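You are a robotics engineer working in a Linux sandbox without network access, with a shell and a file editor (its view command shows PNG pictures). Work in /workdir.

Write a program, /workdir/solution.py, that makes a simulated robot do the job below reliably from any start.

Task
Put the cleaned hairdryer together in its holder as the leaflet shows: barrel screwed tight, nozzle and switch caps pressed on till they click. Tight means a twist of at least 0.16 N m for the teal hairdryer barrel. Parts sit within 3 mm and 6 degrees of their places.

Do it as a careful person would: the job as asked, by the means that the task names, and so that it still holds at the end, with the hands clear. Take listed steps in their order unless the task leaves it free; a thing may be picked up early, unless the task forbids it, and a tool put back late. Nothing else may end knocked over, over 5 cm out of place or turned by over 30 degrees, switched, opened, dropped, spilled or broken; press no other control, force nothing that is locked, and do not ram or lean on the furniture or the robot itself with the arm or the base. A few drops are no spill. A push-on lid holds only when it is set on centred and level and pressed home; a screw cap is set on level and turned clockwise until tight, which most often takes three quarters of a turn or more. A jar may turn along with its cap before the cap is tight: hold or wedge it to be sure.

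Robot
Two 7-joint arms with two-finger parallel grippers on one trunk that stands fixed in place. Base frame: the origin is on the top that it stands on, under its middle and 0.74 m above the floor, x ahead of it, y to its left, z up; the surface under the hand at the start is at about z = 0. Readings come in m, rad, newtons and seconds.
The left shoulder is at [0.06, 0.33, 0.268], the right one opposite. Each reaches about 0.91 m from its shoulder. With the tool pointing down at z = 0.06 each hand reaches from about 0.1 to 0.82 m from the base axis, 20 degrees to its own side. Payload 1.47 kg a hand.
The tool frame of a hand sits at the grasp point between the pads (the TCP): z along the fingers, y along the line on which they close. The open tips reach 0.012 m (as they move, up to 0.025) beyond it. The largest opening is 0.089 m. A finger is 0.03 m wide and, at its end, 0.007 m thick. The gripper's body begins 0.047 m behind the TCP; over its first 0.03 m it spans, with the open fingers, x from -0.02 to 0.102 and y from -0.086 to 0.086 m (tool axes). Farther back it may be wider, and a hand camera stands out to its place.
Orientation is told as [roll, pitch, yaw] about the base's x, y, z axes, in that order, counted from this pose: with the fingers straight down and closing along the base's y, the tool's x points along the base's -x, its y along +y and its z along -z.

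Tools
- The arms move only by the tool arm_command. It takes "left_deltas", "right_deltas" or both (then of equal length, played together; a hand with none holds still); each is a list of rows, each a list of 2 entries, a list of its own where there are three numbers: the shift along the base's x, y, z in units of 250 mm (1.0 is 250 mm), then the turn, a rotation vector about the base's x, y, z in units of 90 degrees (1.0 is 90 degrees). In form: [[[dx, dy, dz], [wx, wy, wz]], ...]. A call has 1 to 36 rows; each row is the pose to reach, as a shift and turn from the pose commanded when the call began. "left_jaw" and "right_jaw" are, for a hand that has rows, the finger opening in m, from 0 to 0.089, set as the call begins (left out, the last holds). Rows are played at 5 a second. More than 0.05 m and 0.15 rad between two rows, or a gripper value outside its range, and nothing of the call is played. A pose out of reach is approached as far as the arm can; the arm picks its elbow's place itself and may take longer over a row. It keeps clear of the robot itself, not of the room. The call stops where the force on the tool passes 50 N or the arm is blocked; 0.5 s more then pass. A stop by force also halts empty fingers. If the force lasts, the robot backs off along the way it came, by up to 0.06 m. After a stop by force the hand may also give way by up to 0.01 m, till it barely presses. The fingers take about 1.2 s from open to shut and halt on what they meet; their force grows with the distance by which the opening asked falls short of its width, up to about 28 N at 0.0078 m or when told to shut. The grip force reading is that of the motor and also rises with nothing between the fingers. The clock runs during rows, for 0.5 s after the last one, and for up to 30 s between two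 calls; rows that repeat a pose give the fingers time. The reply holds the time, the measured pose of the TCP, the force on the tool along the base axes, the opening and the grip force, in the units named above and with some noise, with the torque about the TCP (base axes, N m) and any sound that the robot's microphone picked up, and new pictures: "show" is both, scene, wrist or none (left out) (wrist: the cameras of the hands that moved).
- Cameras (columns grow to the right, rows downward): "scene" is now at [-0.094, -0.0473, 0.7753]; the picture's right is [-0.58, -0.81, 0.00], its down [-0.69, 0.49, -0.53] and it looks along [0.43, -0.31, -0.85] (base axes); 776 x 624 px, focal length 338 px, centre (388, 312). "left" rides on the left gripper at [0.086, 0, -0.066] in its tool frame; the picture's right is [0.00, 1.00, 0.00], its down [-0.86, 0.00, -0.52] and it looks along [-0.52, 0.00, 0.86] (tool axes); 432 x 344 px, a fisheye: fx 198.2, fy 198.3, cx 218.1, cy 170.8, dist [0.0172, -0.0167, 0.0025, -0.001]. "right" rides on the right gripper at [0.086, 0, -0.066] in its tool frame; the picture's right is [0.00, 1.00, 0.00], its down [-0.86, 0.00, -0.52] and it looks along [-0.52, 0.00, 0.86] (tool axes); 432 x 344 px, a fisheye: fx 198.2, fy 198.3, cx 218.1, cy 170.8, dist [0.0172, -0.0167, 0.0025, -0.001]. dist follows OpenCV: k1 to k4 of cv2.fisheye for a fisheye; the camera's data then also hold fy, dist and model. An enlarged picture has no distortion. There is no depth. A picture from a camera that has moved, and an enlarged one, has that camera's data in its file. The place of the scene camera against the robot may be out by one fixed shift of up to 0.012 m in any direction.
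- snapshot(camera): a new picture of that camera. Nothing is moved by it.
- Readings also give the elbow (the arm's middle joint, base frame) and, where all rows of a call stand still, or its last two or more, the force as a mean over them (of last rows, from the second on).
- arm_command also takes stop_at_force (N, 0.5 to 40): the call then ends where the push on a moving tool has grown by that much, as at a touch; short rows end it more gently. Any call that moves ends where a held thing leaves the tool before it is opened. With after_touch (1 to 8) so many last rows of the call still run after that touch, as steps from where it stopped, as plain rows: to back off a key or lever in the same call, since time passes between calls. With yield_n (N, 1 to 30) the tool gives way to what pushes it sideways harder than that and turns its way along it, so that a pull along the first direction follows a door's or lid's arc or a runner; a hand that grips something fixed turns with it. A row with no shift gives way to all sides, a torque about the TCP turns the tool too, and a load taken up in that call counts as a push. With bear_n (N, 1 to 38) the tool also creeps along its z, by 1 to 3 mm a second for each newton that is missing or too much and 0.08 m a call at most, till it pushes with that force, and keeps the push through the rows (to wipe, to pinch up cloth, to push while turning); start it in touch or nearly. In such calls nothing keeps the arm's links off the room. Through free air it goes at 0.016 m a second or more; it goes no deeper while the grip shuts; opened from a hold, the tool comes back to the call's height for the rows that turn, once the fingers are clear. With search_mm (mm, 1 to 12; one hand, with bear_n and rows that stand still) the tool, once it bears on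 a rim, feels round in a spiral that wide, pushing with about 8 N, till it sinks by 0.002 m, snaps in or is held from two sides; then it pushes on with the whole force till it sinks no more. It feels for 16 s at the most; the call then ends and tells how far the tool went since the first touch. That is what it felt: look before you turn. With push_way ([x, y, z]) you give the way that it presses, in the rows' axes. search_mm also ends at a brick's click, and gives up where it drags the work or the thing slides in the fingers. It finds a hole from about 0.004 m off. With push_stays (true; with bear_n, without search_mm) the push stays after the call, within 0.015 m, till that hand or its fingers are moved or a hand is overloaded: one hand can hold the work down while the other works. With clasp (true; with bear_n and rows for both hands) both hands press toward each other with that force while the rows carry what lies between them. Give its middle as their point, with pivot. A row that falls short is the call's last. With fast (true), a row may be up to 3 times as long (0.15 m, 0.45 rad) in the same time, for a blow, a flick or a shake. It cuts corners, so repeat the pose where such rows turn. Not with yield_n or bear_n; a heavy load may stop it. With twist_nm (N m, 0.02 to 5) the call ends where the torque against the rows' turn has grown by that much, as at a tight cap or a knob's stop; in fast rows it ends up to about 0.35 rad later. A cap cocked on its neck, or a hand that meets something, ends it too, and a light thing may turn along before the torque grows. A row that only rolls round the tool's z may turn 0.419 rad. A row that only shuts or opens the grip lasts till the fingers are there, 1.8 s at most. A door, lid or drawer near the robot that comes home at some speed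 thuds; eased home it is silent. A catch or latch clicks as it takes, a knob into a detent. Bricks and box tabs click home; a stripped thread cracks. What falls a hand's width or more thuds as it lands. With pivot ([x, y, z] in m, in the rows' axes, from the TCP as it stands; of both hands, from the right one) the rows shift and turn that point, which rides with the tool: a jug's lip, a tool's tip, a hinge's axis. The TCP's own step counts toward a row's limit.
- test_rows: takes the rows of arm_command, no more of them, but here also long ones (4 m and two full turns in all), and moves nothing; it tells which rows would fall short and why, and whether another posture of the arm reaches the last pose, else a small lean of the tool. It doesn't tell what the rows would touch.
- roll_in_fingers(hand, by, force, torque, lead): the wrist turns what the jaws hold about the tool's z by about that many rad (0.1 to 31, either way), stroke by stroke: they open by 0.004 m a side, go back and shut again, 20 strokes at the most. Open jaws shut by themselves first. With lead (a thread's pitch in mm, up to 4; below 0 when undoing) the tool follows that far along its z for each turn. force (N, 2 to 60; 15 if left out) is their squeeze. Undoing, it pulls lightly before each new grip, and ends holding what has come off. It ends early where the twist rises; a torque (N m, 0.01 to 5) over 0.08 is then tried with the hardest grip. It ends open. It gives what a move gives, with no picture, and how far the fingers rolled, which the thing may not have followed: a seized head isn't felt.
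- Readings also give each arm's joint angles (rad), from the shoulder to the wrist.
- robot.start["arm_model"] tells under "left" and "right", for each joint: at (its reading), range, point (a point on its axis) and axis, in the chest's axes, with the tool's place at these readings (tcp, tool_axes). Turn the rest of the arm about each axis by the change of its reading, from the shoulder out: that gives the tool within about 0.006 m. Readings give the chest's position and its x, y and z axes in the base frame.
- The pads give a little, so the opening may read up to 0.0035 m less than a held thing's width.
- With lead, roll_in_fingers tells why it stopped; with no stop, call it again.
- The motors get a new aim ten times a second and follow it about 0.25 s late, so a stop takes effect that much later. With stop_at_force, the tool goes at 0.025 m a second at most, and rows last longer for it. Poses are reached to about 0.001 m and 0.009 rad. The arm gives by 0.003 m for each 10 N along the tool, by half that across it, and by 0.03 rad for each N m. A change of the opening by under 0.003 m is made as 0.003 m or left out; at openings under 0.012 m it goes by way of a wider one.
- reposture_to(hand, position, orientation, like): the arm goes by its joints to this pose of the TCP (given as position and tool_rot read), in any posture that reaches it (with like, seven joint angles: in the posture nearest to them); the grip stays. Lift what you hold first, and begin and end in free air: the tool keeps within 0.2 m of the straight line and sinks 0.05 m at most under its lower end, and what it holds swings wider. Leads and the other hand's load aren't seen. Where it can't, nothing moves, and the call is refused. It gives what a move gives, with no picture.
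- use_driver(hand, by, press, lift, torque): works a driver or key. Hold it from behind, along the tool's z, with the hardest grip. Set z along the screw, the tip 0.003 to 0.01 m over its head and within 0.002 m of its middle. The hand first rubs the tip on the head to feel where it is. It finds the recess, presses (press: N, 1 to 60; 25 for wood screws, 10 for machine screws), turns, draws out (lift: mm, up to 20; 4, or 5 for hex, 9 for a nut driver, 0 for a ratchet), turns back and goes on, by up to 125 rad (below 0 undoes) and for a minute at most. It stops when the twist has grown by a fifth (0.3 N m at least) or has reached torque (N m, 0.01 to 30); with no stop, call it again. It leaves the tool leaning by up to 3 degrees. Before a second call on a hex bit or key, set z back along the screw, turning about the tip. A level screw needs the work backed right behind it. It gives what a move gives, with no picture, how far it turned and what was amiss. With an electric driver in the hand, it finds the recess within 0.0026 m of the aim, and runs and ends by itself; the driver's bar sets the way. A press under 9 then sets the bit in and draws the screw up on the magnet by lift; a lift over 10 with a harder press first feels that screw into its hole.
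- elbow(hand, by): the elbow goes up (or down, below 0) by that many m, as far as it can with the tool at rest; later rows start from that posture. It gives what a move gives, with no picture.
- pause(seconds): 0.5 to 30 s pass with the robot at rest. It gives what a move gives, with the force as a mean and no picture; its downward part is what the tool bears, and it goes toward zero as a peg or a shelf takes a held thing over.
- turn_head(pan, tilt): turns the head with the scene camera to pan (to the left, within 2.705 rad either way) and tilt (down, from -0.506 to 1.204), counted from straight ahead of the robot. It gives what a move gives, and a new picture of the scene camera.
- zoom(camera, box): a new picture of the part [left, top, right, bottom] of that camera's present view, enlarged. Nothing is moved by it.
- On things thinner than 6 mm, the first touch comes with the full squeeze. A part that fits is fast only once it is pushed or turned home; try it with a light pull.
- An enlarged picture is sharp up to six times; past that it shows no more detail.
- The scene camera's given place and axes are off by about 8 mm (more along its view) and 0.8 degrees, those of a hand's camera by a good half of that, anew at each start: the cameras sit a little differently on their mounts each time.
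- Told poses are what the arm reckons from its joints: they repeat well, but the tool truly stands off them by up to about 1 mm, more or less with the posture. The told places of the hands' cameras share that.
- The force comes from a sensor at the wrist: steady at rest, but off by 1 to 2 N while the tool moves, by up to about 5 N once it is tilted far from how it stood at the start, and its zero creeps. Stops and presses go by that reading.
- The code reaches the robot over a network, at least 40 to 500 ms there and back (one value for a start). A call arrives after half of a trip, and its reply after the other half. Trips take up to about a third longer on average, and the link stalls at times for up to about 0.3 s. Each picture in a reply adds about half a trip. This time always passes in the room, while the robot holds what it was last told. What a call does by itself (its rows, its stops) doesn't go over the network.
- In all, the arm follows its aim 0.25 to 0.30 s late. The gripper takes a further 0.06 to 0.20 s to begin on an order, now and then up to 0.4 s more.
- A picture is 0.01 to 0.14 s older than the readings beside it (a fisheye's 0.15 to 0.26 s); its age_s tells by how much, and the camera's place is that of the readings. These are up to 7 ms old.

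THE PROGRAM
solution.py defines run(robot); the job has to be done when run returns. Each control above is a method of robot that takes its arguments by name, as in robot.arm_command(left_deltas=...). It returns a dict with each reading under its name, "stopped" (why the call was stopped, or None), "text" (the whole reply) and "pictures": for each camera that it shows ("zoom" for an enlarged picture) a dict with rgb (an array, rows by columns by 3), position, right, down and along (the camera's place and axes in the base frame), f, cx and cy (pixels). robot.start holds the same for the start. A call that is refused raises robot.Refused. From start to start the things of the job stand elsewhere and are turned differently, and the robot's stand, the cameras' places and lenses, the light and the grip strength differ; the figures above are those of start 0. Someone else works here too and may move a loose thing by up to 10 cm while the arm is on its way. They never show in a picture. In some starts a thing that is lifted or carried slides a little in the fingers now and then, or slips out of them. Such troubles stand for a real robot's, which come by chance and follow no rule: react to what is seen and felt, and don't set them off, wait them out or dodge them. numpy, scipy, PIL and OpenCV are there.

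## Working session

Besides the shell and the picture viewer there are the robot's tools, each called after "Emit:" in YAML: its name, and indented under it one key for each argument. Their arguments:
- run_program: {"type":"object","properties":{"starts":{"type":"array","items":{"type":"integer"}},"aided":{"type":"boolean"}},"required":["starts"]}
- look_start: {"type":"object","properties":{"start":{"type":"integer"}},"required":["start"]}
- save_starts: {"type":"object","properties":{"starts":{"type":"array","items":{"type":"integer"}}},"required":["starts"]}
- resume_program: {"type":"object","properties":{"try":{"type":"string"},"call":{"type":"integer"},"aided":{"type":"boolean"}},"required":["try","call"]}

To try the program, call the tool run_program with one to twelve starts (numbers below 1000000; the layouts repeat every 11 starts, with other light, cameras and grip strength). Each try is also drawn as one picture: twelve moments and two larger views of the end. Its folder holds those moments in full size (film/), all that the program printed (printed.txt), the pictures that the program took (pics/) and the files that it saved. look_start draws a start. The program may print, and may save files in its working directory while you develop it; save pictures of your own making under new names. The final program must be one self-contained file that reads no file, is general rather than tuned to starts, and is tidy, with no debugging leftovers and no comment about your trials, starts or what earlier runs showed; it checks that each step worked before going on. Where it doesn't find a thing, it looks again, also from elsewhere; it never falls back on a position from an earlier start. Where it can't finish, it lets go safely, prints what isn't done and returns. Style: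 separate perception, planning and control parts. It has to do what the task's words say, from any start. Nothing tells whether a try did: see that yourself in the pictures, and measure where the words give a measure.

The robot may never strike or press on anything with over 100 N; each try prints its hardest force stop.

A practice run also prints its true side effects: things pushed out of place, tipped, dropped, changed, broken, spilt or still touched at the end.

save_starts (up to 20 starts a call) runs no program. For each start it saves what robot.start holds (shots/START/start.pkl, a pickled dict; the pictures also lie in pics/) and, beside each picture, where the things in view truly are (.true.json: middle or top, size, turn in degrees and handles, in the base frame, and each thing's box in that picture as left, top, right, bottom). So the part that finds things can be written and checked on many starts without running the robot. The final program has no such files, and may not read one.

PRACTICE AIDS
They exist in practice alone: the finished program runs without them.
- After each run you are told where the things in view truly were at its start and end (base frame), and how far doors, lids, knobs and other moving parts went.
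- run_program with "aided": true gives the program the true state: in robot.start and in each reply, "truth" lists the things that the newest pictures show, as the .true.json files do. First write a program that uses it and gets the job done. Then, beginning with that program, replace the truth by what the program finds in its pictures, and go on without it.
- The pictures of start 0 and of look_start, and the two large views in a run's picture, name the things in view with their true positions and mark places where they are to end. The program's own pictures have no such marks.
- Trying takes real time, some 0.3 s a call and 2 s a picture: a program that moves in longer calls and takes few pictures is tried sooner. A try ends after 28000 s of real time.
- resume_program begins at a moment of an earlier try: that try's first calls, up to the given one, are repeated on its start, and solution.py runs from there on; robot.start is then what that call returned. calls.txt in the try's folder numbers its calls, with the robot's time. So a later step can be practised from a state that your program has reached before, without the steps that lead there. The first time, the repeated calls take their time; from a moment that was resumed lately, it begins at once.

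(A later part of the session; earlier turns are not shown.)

View /workdir/pics/sheet0.png

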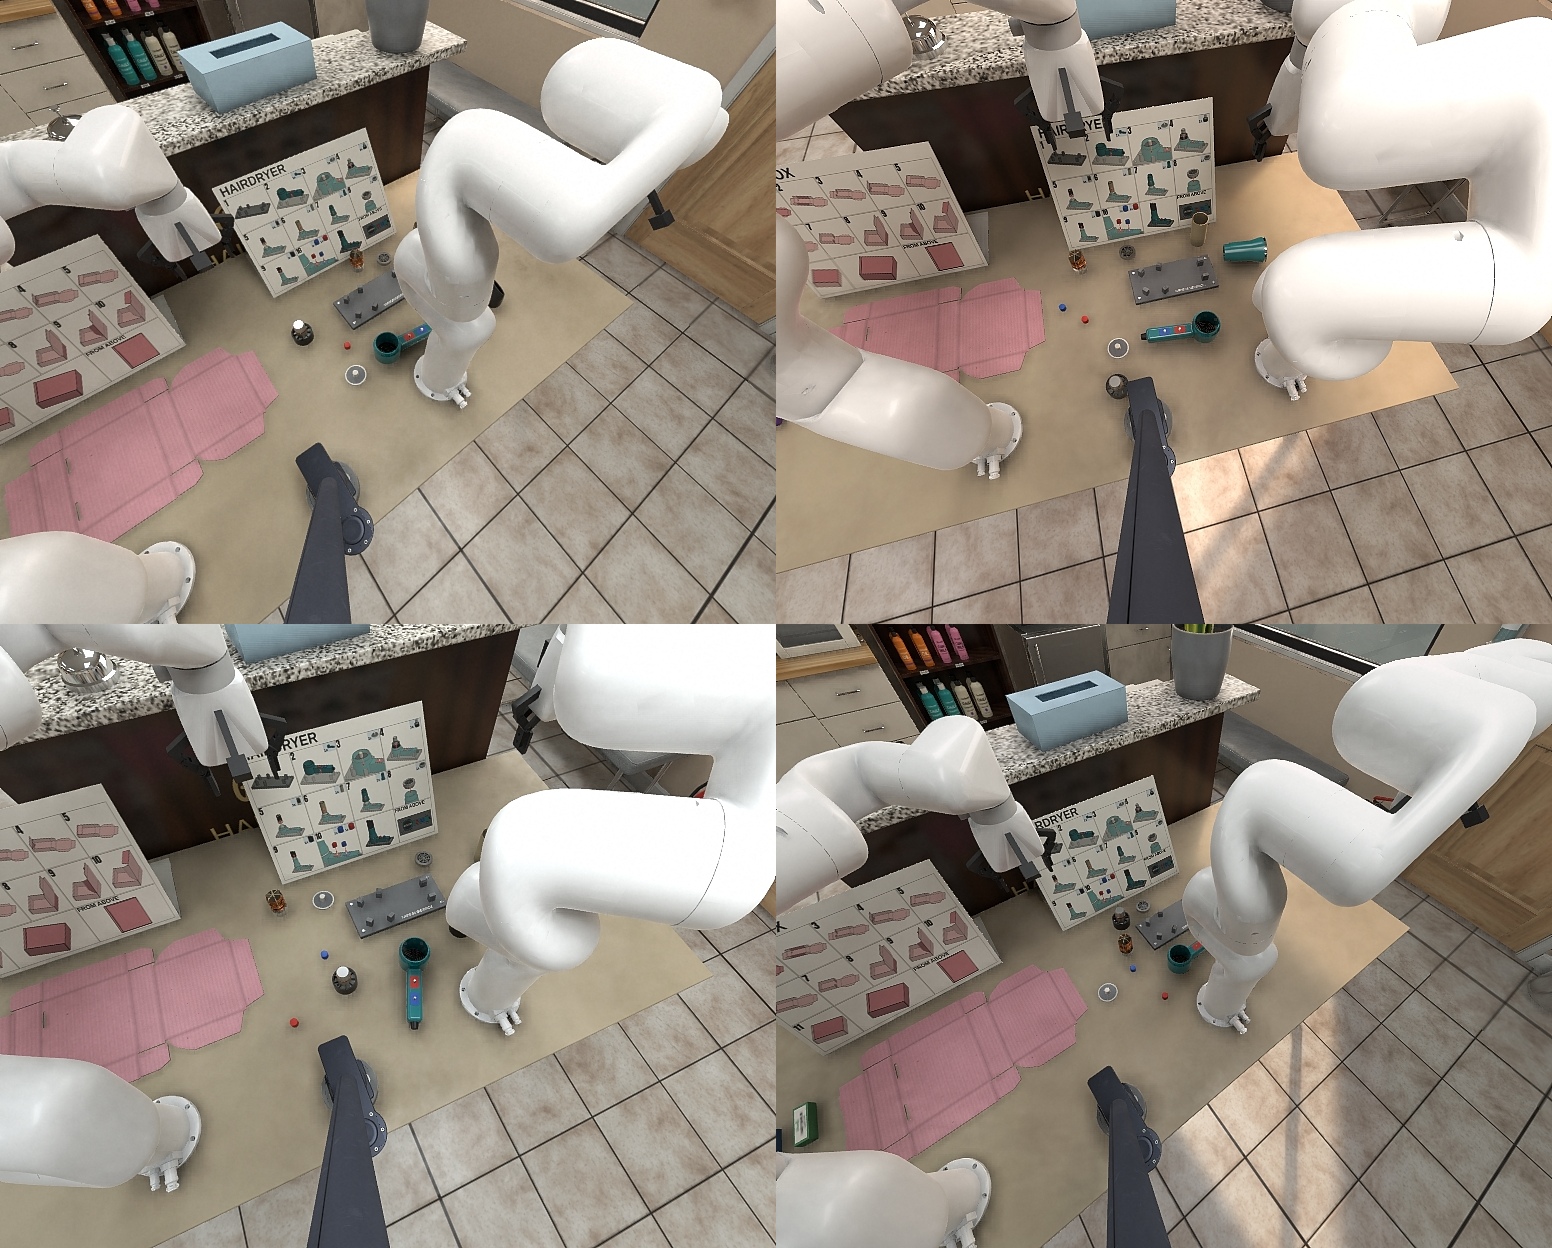

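View /workdir/pics/sheet1.png

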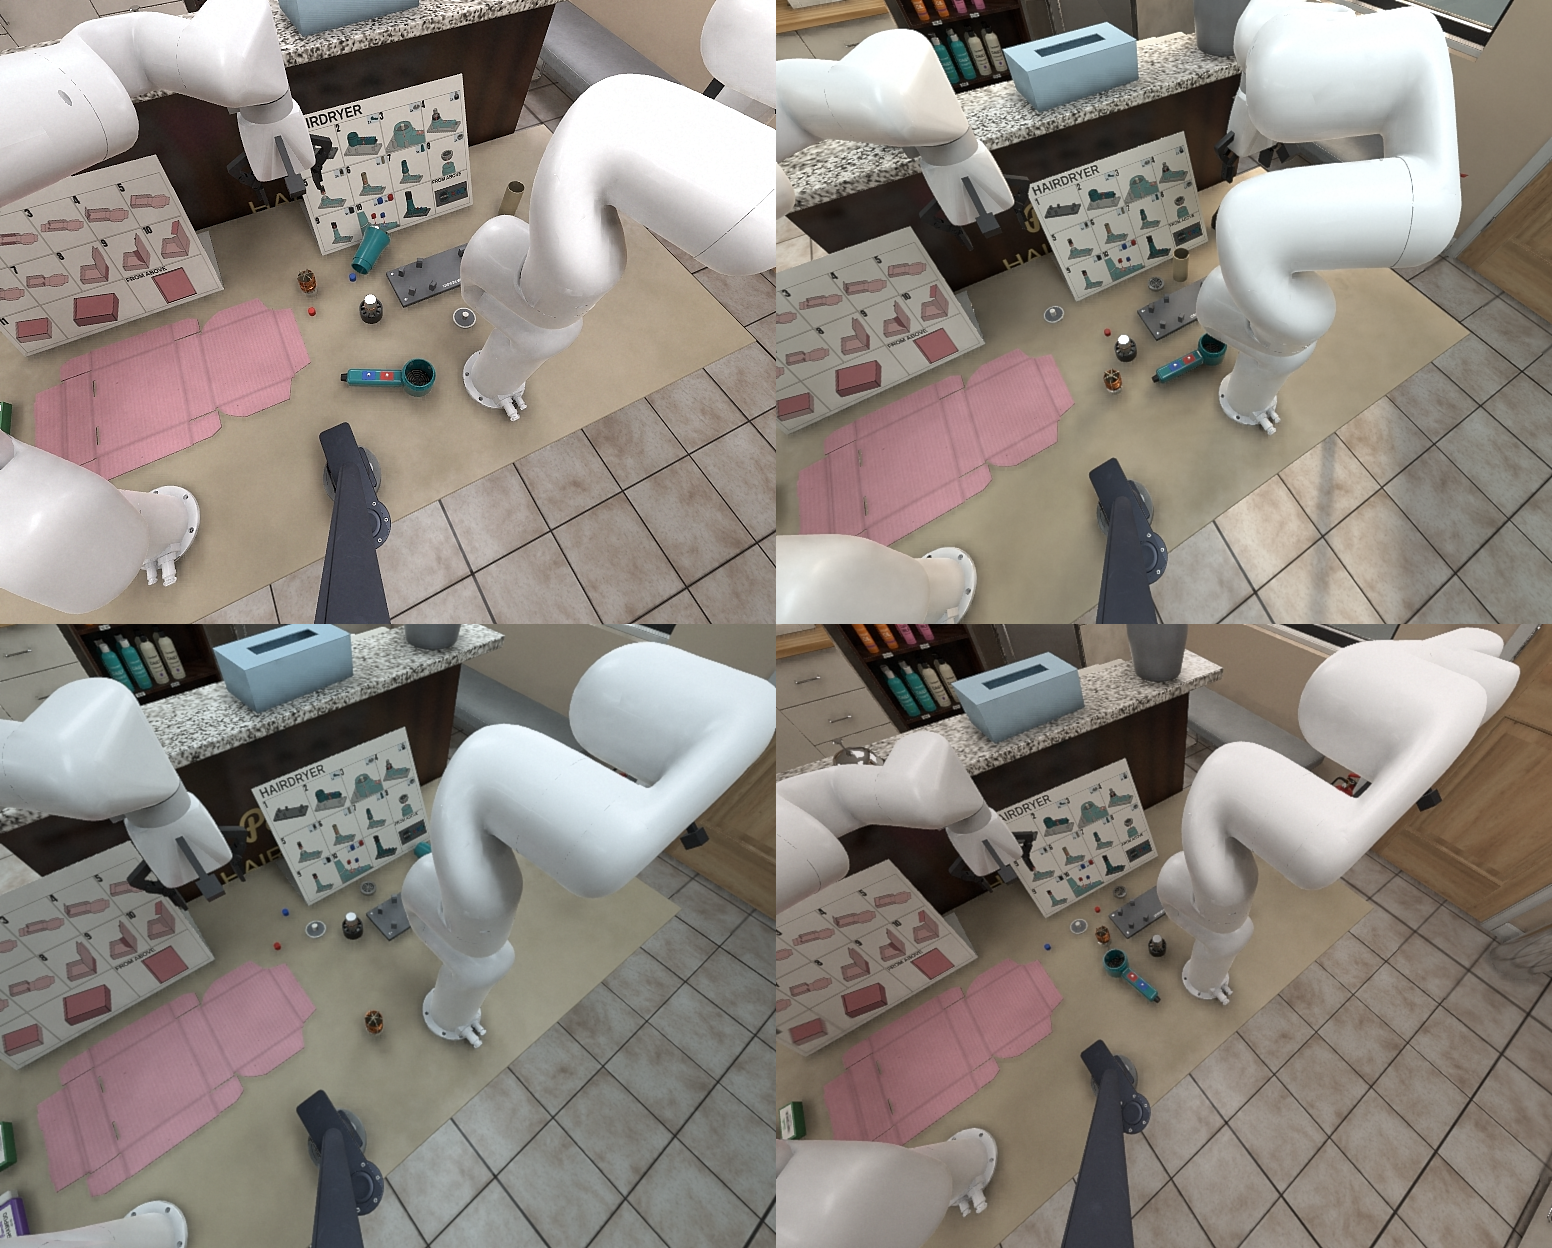

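View /workdir/pics/sheet2.png

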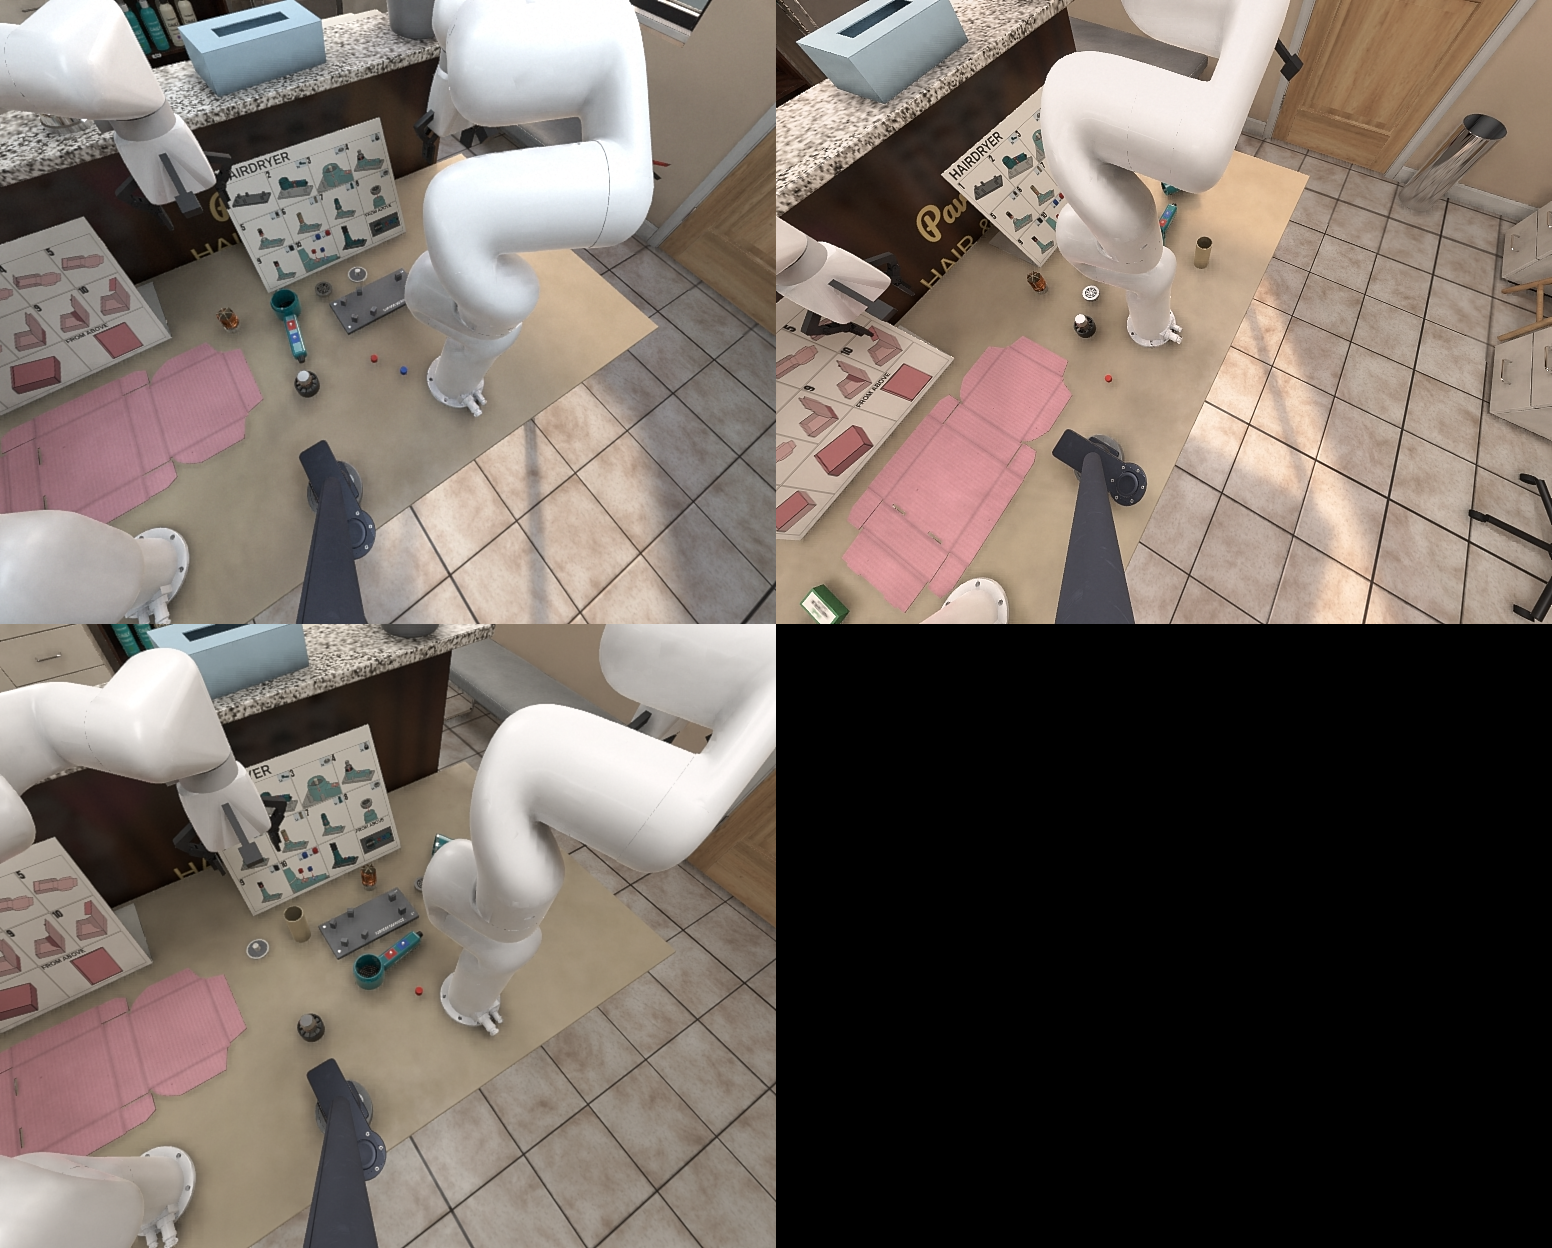

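```bash
cd /workdir; cat > solution.py <<'E'
import numpy as np, pickle
from PIL import Image
def run(robot):
    rows=[[[-0.1*i/6/0.25,0.25*i/6/0.25,0],[0,0,0]] for i in range(1,7)]
    r=robot.arm_command(left_deltas=rows)
    print(r['text'])
    print({k:type(v) for k,v in r.items()})
    r=robot.turn_head(pan=-0.1,tilt=0.85)
    print(r['text'])
    p=r['pictures']['scene']
    def proj(P):
        d=np.array(P)-p['position']; return p['cx']+p['f']*d@p['right']/(d@p['along']),p['cy']+p['f']*d@p['down']/(d@p['along'])
    c=proj([0.586,-0.097,0.133]); print(c)
    def z(n,c,w,h=None):
        h=h or w*0.8
        q=robot.zoom(camera='scene',box=[c[0]-w/2,c[1]-h/2,c[0]+w/2,c[1]+h/2])
        print(n,q['pictures']['zoom']['rgb'].shape,q['pictures']['zoom']['f'],q['text'][-200:])
        Image.fromarray(q['pictures']['zoom']['rgb']).save(n+'.png')
    z('leaf',c,210)
    for i,(dx,dy) in enumerate([(-45,-35),(45,-35),(-45,35),(45,35)]):
        z(f'leaf{i}',(c[0]+dx,c[1]+dy),110)
E
```

```text
(no output)
```

Emit:
run_program:
  starts: [1]

```text
start 1: the program ran to its end; ended at 5 s after 7 calls; force stops 0; side effects: none; picture: runs/003_start1/film.png
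truly, at the start (base frame, m): teal hairdryer housing middle [0.184, -0.118, 0.027], turned 84.0 degrees; white lint filter middle [0.183, 0.034, 0.011], turned 46.0 degrees; hairdryer fan motor middle [0.09, 0.05, 0.033], turned -105.0 degrees; copper heater coil middle [0.428, 0.091, 0.034], turned -71.0 degrees; beige mica sleeve middle [0.442, -0.237, 0.046], turned -10.0 degrees; steel front grille middle [0.442, -0.04, 0.008], turned 113.0 degrees; teal hairdryer barrel middle [0.36, -0.339, 0.028], turned 168.0 degrees; black hairdryer nozzle middle [0.242, -0.401, 0.031], turned -59.0 degrees; red switch cap middle [0.274, 0.1, 0.007], turned -94.0 degrees; blue switch cap middle [0.321, 0.15, 0.007], turned 134.0 degrees; empty tissue box middle [0.71, -0.1, 0.441], turned 94.0 degrees; leaflet middle [0.586, -0.097, 0.133], turned -90.0 degrees; desk bell middle [0.7, 0.25, 0.428], turned 90.0 degrees; snake plant middle [0.7, -0.47, 0.575], turned 90.0 degrees; pink gift box lid flap middle [0.315, 0.223, 0.002], turned to 0.0 degrees (shut 90.0, open 0.0)
truly, at the end (base frame, m): teal hairdryer housing middle [0.184, -0.118, 0.027], turned 84.0 degrees; white lint filter middle [0.183, 0.034, 0.011], turned 46.0 degrees; hairdryer fan motor middle [0.09, 0.05, 0.033], turned -105.0 degrees; copper heater coil middle [0.428, 0.091, 0.034], turned -71.0 degrees; beige mica sleeve middle [0.442, -0.237, 0.046], turned -10.0 degrees; steel front grille middle [0.442, -0.04, 0.008], turned 113.0 degrees; teal hairdryer barrel middle [0.36, -0.339, 0.028], turned 168.0 degrees; black hairdryer nozzle middle [0.242, -0.401, 0.031], turned -59.0 degrees; red switch cap middle [0.274, 0.1, 0.007], turned -94.0 degrees; blue switch cap middle [0.321, 0.15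, 0.007], turned 134.0 degrees; desk bell middle [0.7, 0.25, 0.428], turned 90.0 degrees; desk bell button middle [0.7, 0.25, 0.463], slid to -0.0 (shut 0.0, open 0.006); pink gift box lid flap middle [0.315, 0.223, 0.002], turned to 0.0 degrees (shut 90.0, open 0.0); pink gift box lid middle [0.315, 0.324, 0.002], turned to 0.0 degrees (shut 90.0, open 0.0); pink gift box left lid wing middle [0.421, 0.321, 0.002], turned to 0.0 degrees (shut 90.0, open 0.0); snake plant middle [0.7, -0.47, 0.575], turned 90.0 degrees
truly, parts that move: pink gift box lid flap turns from 90 (shut) to 0 (open) degrees: 0 at the start, 0 to 0 on the way, 0 at the end; pink gift box lid turns from 90 (shut) to 0 (open) degrees: 0 at the start, 0 to 0 on the way, 0 at the end; pink gift box left lid wing turns from 90 (shut) to 0 (open) degrees: 0 at the start, 0 to 0 on the way, 0 at the end; pink gift box right lid wing turns from 90 (shut) to 0 (open) degrees: 0 at the start, 0 to 0 on the way, 0 at the end; desk bell button slides from 0 (shut) to 6 (open) mm: -0 at the start, -0 to -0 on the way, -0 at the end
901, -0.3619, 0.3146]
right_tool_rot: [0.0, 0.0, 0.0]
right_contact_force: [-0.1, -0.4, -0.1]
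right_ft_torque: [0.06, -0.01, 0.0]
right_grip_width: 0.0888
right_grasp_force: 0.1
right_joint angles: [-0.969, -0.67, 0.635, 2.246, 0.379, 1.47, 2.656]
right_elbow: [0.001, -0.19, 0.524]
left joints allow a turn about the tool's z of: [1.571, -6.283]
chest position: [-0.0, -0.0001, 0.2679]
chest axes: [[1.0, 0.0, 0.0], [0.0, 1.0, 0.0], [0.0, 0.0, 1.0]]
head pan, tilt: [-0.232, 1.126]
{'stopped': <class 'NoneType'>, 'text': <class 'str'>, 'time': <class 'float'>, 'left_position': <class 'list'>, 'left_tool_rot': <class 'list'>, 'left_contact_force': <class 'list'>, 'left_ft_torque': <class 'list'>, 'left_grip_width': <class 'float'>, 'left_grasp_force': <class 'float'>, 'left_joint angles': <class 'list'>, 'left_elbow': <class 'list'>, 'right_position': <class 'list'>, 'right_tool_rot': <class 'list'>, 'right_contact_force': <class 'list'>, 'right_ft_torque': <class 'list'>, 'right_grip_width': <class 'float'>, 'right_grasp_force': <class 'float'>, 'right_joint angles': <class 'list'>, 'right_elbow': <class 'list'>, "left joints allow a turn about the tool's z of": <class 'list'>, 'chest position': <class 'list'>, 'chest axes': <class 'list'>, 'head pan, tilt': <class 'list'>, 'pictures': <class 'dict'>}
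time: 3.9
left_position: [0.3631, 0.2552, 0.3548]
left_tool_rot: [0.002, 0.0, -0.003]
left_contact_force: [0.1, -0.4, 0.1]
left_ft_torque: [0.06, 0.02, 0.0]
left_grip_width: 0.0888
left_grasp_force: 0.0
left_joint angles: [0.321, -0.557, -0.056, 2.185, -0.031, 1.513, -2.869]
left_elbow: [-0.0441, 0.3681, 0.5439]
right_position: [0.3901, -0.3619, 0.3146]
right_tool_rot: [0.0, 0.0, 0.0]
right_contact_force: [0.0, -0.6, 0.2]
right_ft_torque: [0.08, -0.01, 0.01]
right_grip_width: 0.0888
right_grasp_force: 0.1
right_joint angles: [-0.969, -0.67, 0.635, 2.246, 0.379, 1.471, 2.656]
right_elbow: [0.001, -0.19, 0.524]
chest position: [-0.0, -0.0001, 0.2679]
chest axes: [[1.0, 0.0, 0.0], [0.0, 1.0, 0.0], [0.0, 0.0, 1.0]]
head pan, tilt: [-0.098, 0.852]
(np.float64(396.3789722170487), np.float64(289.62760774624815))
leaf (624, 776, 3) 1215.3 3.70 times; it has an f, cx and cy of its own
leaf0 (624, 776, 3) 2320.1 7.05 times; it has an f, cx and cy of its own
leaf1 (624, 776, 3) 2320.1 7.05 times; it has an f, cx and cy of its own
leaf2 (624, 776, 3) 2320.1 7.05 times; it has an f, cx and cy of its own
leaf3 (624, 776, 3) 2320.1 7.05 times; it has an f, cx and cy of its own
```

```bash
cd /workdir; ls -R runs/003_start1 | head -40; python3 - <<'E'
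from PIL import Image
import glob
fs=sorted(glob.glob('/workdir/runs/003_start1/**/leaf[0-3].png',recursive=True)); print(fs)
W=Image.new('RGB',(776*2,624*2))
for i,f in enumerate(fs): W.paste(Image.open(f),((i%2)*776,(i//2)*624))
W.save('/workdir/pics/leaf.png')
E
```

```text
runs/003_start1:
calls.txt
film
film.png
leaf.png
leaf0.png
leaf1.png
leaf2.png
leaf3.png
pics
printed.txt
solution.py

runs/003_start1/film:
00_0s.png
01_0s.png
02_0s.png
03_4s.png
04_4s.png
05_4s.png
06_4s.png
07_4s.png
08_4s.png
09_5s.png
10_5s.png
11_5s.png

runs/003_start1/pics:
000_left.json
000_left.png
000_right.json
000_right.png
000_scene.json
000_scene.png
002_scene.json
002_scene.png
003_zoom.json
003_zoom.png
004_zoom.json
004_zoom.png
['/workdir/runs/003_start1/leaf0.png', '/workdir/runs/003_start1/leaf1.png', '/workdir/runs/003_start1/leaf2.png', '/workdir/runs/003_start1/leaf3.png']
```

View /workdir/pics/leaf.png

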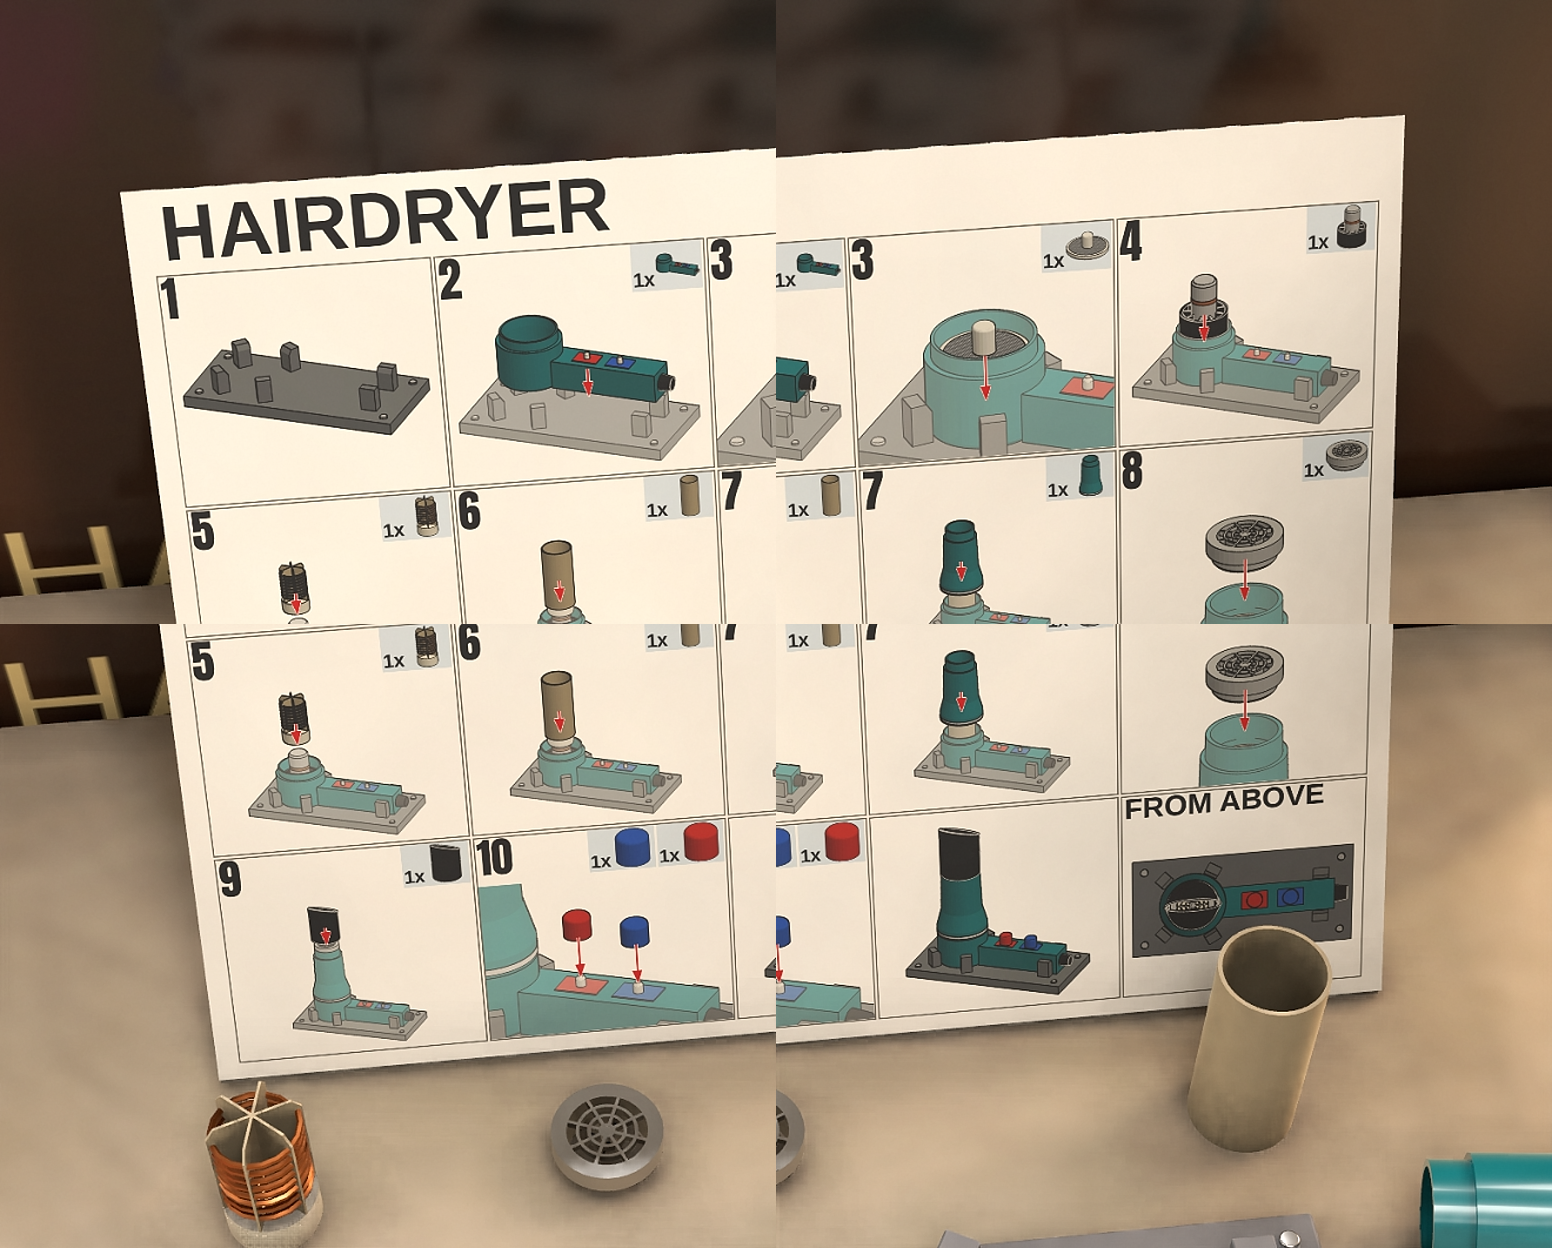

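View /workdir/runs/003_start1/film.png

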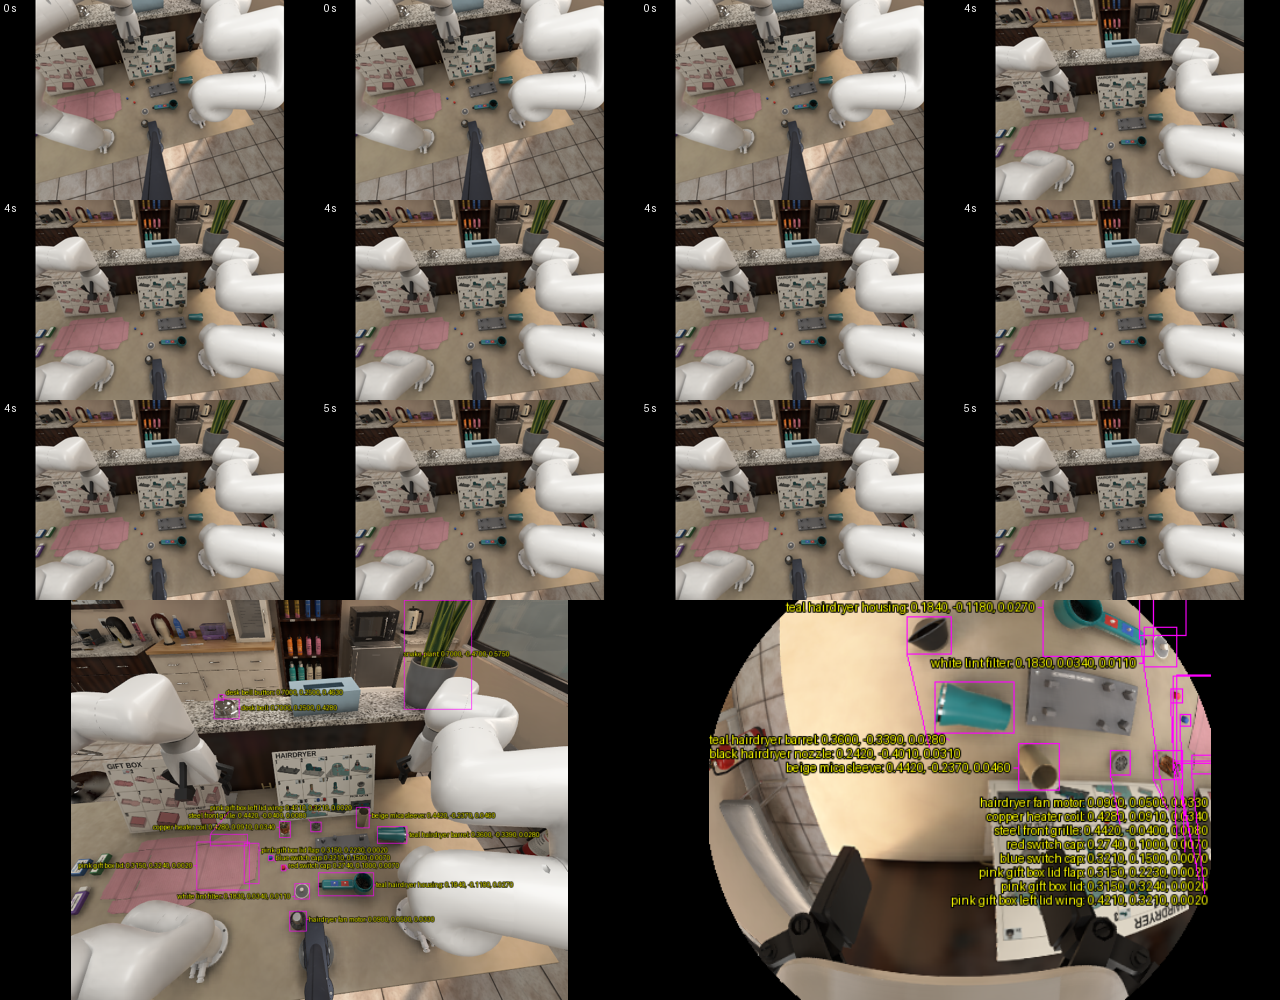

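```bash
mkdir -p /workdir/dev; cd /workdir/dev; cat > base.py <<'E'
import numpy as np, cv2, pickle
from scipy.spatial.transform import Rotation as Rot
R0=np.diag([-1.,1.,-1.])
def Rz(a): return Rot.from_rotvec([0,0,a]).as_matrix()
def RV(v): return Rot.from_rotvec(v).as_matrix()
def LOG(R): return Rot.from_matrix(R).as_rotvec()
def down(yaw=0,tilt=0): return Rz(yaw)@RV([0,tilt,0])@R0
def project(p,P):
    d=np.atleast_2d(P)-p['position']
    x,y,z=d@p['right'],d@p['down'],d@p['along']
    if p.get('model')=='fisheye':
        r=np.hypot(x,y)+1e-12; t=np.arctan2(r,z); k=p['dist']
        td=t*(1+k[0]*t**2+k[1]*t**4+k[2]*t**6+k[3]*t**8)
        return np.c_[p['cx']+p['f']*td*x/r,p['cy']+p['fy']*td*y/r]
    return np.c_[p['cx']+p['f']*x/z,p['cy']+p['f']*y/z]
class Dev:
    def __init__(s,robot):
        s.robot=robot; s.r=robot.start; s.log=[]; s.campose={}
    def pose(s,h):
        return np.array(s.r[h+'_position']),Rot.from_euler('xyz',s.r[h+'_tool_rot']).as_matrix()@R0
    def rows(s,h,p,R,step=0.04,ang=0.14,hold=0):
        p0,Q=s.pose(h); d=np.array(p)-p0; w=LOG(R@Q.T)
        n=max(1,int(np.ceil(max(np.linalg.norm(d)/step,np.linalg.norm(w)/ang))))
        rows=[[list(d*i/n/0.25),list(w*i/n/(np.pi/2))] for i in range(1,n+1)]
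        return rows+[rows[-1]]*hold
    def move(s,h,p,R=None,jaw=None,step=0.04,ang=0.14,hold=0,v=False,**k):
        if R is None: R=s.pose(h)[1]
        rows=s.rows(h,p,R,step,ang,hold)
        if jaw is not None: k[h+'_jaw']=jaw
        s.r=s.robot.arm_command(**{h+'_deltas':rows},**k)
        p1,R1=s.pose(h)
        if v or s.r['stopped'] or np.linalg.norm(p1-p)>0.003: s.say(h,'move err %s %.3f'%(np.round((p1-p)*1000,1),np.linalg.norm(LOG(R@R1.T))))
        return s.r
    def say(s,h,msg=''):
        r=s.r
        extra=[l for l in r['text'].split('\n') if not l.startswith(('left','right','chest','head','time'))]
        print(f"t={r['time']}",msg,h,r[h+'_position'],r[h+'_tool_rot'],'F',r[h+'_contact_force'],'T',r[h+'_ft_torque'],'w',r[h+'_grip_width'],r[h+'_grasp_force'],'q',r[h+'_joint angles'],r['stopped'],extra)
    def cam(s,h):
        p,R=s.pose(h); c=dict(s.robot.start['pictures'][h])
        c['position']=p+R@np.array([0.086,0,-0.066]); c['right']=R[:,1]; c['down']=R@np.array([-0.8563,0,-0.5165]); c['along']=R@np.array([-0.5165,0,0.8563])
        return c
    def snap(s,h,name):
        q=s.robot.snapshot(camera=h); pic=q['pictures'][h]
        s.log.append(dict(name=name,hand=h,pose=s.pose(h) if h!='scene' else None,pic=pic,truth=q.get('truth'))); return pic
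    def zoom(s,h,P,size,name):
        c=s.cam(h); u=project(c,P)[0]; w=c['f']*size/np.linalg.norm(P-c['position'])/2
        q=s.robot.zoom(camera=h,box=[float(u[0]-w*1.256),float(u[1]-w),float(u[0]+w*1.256),float(u[1]+w)]); pic=q['pictures']['zoom']
        s.log.append(dict(name=name,hand=h,pose=s.pose(h),pic=pic,truth=q.get('truth'),P=P)); return pic
    def save(s,n='log.pkl'): pickle.dump(s.log,open(n,'wb'))
    def truth(s,key):
        for t in s.r.get('truth') or []:
            if key in t['name']: return t
E
cat > e1.py <<'E'
def run(robot):
    D=Dev(robot)
    print(robot.start.get('truth'))
    try:
        D.move('left',[0.3,0.35,0.3])
        h='right'
        things=dict(holder=([0.335,-0.155,0.01],0.2),housing=([0.184,-0.118,0.027],0.18),barrel=([0.36,-0.339,0.028],0.12),nozzle=([0.242,-0.401,0.031],0.09),
          sleeve=([0.442,-0.237,0.046],0.12),grille=([0.442,-0.04,0.008],0.06),coil=([0.428,0.091,0.034],0.09),cap=([0.274,0.1,0.007],0.05),filter=([0.183,0.034,0.011],0.07),motor=([0.09,0.05,0.033],0.09))
        for n,(P,size) in things.items():
            P=np.array(P)
            yaws={'holder':[0,0.7,-0.7],'housing':[0,0.7,-0.7]}.get(n,[0])
            for yaw in yaws:
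                R=down(yaw)
                for j,off in enumerate([[0.0,0,0.23],[-0.1,0,0.2]] if yaw==0 else [[-0.1,0,0.2]]):
                    c=P*[1,1,0]+Rz(yaw)@np.array(off)
                    if c[0]<0.08: c[0]=0.08
                    p=c-R@np.array([0.086,0,-0.066])
                    if p[0]>0.49: p[0]=0.49
                    D.move(h,p,R,hold=1,v=True)
                    pic=D.zoom(h,P,size,f'{n}{j}')
            print(pic['rgb'].shape,{k:v for k,v in pic.items() if k!='rgb'})
    finally: D.save()
E
cat base.py e1.py > ../solution.py
```

```text
(no output)
```

Emit:
run_program:
  starts: [1]
  aided: true

```text
start 1: the program crashed; ended at 5 s after 3 calls; force stops 0; side effects: none; picture: runs/004_start1/film.png
truly, at the start (base frame, m): teal hairdryer housing middle [0.184, -0.118, 0.027], turned 84.0 degrees; white lint filter middle [0.183, 0.034, 0.011], turned 46.0 degrees; hairdryer fan motor middle [0.09, 0.05, 0.033], turned -105.0 degrees; copper heater coil middle [0.428, 0.091, 0.034], turned -71.0 degrees; beige mica sleeve middle [0.442, -0.237, 0.046], turned -10.0 degrees; steel front grille middle [0.442, -0.04, 0.008], turned 113.0 degrees; teal hairdryer barrel middle [0.36, -0.339, 0.028], turned 168.0 degrees; black hairdryer nozzle middle [0.242, -0.401, 0.031], turned -59.0 degrees; red switch cap middle [0.274, 0.1, 0.007], turned -94.0 degrees; blue switch cap middle [0.321, 0.15, 0.007], turned 134.0 degrees; empty tissue box middle [0.71, -0.1, 0.441], turned 94.0 degrees; leaflet middle [0.586, -0.097, 0.133], turned -90.0 degrees; desk bell middle [0.7, 0.25, 0.428], turned 90.0 degrees; snake plant middle [0.7, -0.47, 0.575], turned 90.0 degrees; pink gift box lid flap middle [0.315,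 0.223, 0.002], turned to 0.0 degrees (shut 90.0, open 0.0)
truly, at the end (base frame, m): teal hairdryer housing middle [0.184, -0.118, 0.027], turned 84.0 degrees; white lint filter middle [0.183, 0.034, 0.011], turned 46.0 degrees; hairdryer fan motor middle [0.09, 0.05, 0.033], turned -105.0 degrees; copper heater coil middle [0.428, 0.091, 0.034], turned -71.0 degrees; beige mica sleeve middle [0.442, -0.237, 0.046], turned -10.0 degrees; steel front grille middle [0.442, -0.04, 0.008], turned 113.0 degrees; teal hairdryer barrel middle [0.36, -0.339, 0.028], turned 168.0 degrees; black hairdryer nozzle middle [0.242, -0.401, 0.031], turned -59.0 degrees; red switch cap middle [0.274, 0.1, 0.007], turned -94.0 degrees; blue switch cap middle [0.321, 0.15, 0.007], turned 134.0 degrees; leaflet middle [0.586, -0.097, 0.133], turned -90.0 degrees; pink gift box lid middle [0.315, 0.324, 0.002], turned to 0.0 degrees (shut 90.0, open 0.0); pink gift box back wall middle [0.315, 0.43, 0.002], turned to -0.0 degrees (shut 90.0, open 0.0); pink gift box right lid wing middle [0.209, 0.321, 0.002], turned to 0.0 degrees (shut 90.0, open 0.0); pink gift box left lid wing middle [0.421, 0.321, 0.002], turned to 0.0 degrees (shut 90.0, open 0.0); pink gift box lid flap middle [0.315, 0.223, 0.002], turned to 0.0 degrees (shut 90.0, open 0.0)
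truly, parts that move: pink gift box lid flap turns from 90 (shut) to 0 (open) degrees: 0 at the start, 0 to 0 on the way, 0 at the end; pink gift box lid turns from 90 (shut) to 0 (open) degrees: 0 at the start, 0 to 0 on the way, 0 at the end; pink gift box back wall turns from 90 (shut) to 0 (open) degrees: -0 at the start, -0 to -0 on the way, -0 at the end; pink gift box right lid wing turns from 90 (shut) to 0 (open) degrees: 0 at the start, 0 to 0 on the way, 0 at the end; pink gift box left lid wing turns from 90 (shut) to 0 (open) degrees: 0 at the start, 0 to 0 on the way, 0 at the end; pink gift box right back ear turns from 90 (shut) to 0 (open) degrees: 0 at the start, 0 to 0 on the way, 0 at the end
p_z': [0.0, 0.091]}, {'name': 'steel front grille', 'centre': [0.442, -0.04, 0.008], 'size': [0.044, 0.044, 0.016], 'yaw': 113.0, 'tilt': 0, 'foot_top_z': [0.0, 0.016]}, {'name': 'teal hairdryer barrel', 'centre': [0.36, -0.339, 0.028], 'size': [0.066, 0.064, 0.105], 'yaw': 168.0, 'tilt': 96, 'foot_top_z': [-0.009, 0.065]}, {'name': 'black hairdryer nozzle', 'centre': [0.242, -0.401, 0.031], 'size': [0.057, 0.052, 0.062], 'yaw': -59.0, 'tilt': 0, 'foot_top_z': [0.0, 0.062]}, {'name': 'red switch cap', 'centre': [0.274, 0.1, 0.007], 'size': [0.016, 0.016, 0.014], 'yaw': -94.0, 'tilt': 0, 'foot_top_z': [0.0, 0.014]}, {'name': 'blue switch cap', 'centre': [0.321, 0.15, 0.007], 'size': [0.016, 0.016, 0.014], 'yaw': 134.0, 'tilt': 0, 'foot_top_z': [0.0, 0.014]}, {'name': 'empty tissue box', 'centre': [0.71, -0.1, 0.441], 'size': [0.232, 0.118, 0.072], 'yaw': 94.0, 'tilt': 0, 'foot_top_z': [0.405, 0.477]}, {'name': 'leaflet', 'centre': [0.586, -0.097, 0.133], 'size': [0.42, 0.193, 0.265], 'yaw': -90.0, 'tilt': 0, 'foot_top_z': [0.0, 0.265]}, {'name': 'desk bell', 'centre':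 [0.7, 0.25, 0.428], 'size': [0.084, 0.084, 0.046], 'yaw': 90.0, 'tilt': 0, 'foot_top_z': [0.405, 0.451]}, {'name': 'snake plant', 'centre': [0.7, -0.47, 0.575], 'size': [0.149, 0.145, 0.34], 'yaw': 90.0, 'tilt': 0, 'foot_top_z': [0.405, 0.745]}, {'name': 'pink gift box lid flap', 'centre': [0.315, 0.223, 0.002], 'handles': [[0.315, 0.21, 0.002]], 'moves': 'turns', 'axis': [-1.0, 0.0, 0.0], 'pivot': [0.315, 0.243, 0.002], 'now': 0.0, 'shut_open': [90.0, 0.0]}]
t=4.9 move err [-0.4  0.4 -0.7] 0.002 right [0.4206, -0.1546, 0.1633] [-0.002, 0.0, 0.0] F [-0.1, 0.2, -0.3] T [-0.04, -0.03, 0.0] w 0.0888 0.1 q [-1.035, -0.784, 1.319, 2.332, 0.822, 1.201, 2.957] None []
Traceback (most recent call last):
  File "solution.py", line 72, in run
    pic=D.zoom(h,P,size,f'{n}{j}')
  File "solution.py", line 47, in zoom
    q=s.robot.zoom(camera=h,box=[float(u[0]-w*1.256),float(u[1]-w),float(u[0]+w*1.256),float(u[1]+w)]); pic=q['pictures']['zoom']
Refused: -27.236515186681842 is not a number from 0 to 344
```

```bash
cd /workdir/dev; python3 - <<'E'
s=open('base.py').read()
s=s.replace("""        q=s.robot.zoom(camera=h,box=""","""        w=min(w,171); u=np.clip(u,[w*1.256,w],[432-w*1.256,344-w])
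        q=s.robot.zoom(camera=h,box=""").replace("float(u[0]-w*1.256),float(u[1]-w),float(u[0]+w*1.256),float(u[1]+w)","max(0.,float(u[0]-w*1.256)),max(0.,float(u[1]-w)),min(432.,float(u[0]+w*1.256)),min(344.,float(u[1]+w))")
open('base.py','w').write(s)
s=open('e1.py').read().replace("    print(robot.start.get('truth'))\n","").replace(",v=True","").replace("            print(pic['rgb']","        print(pic['rgb']")
open('e1.py','w').write(s)
E
cat base.py e1.py > ../solution.py
```

```text
(no output)
```

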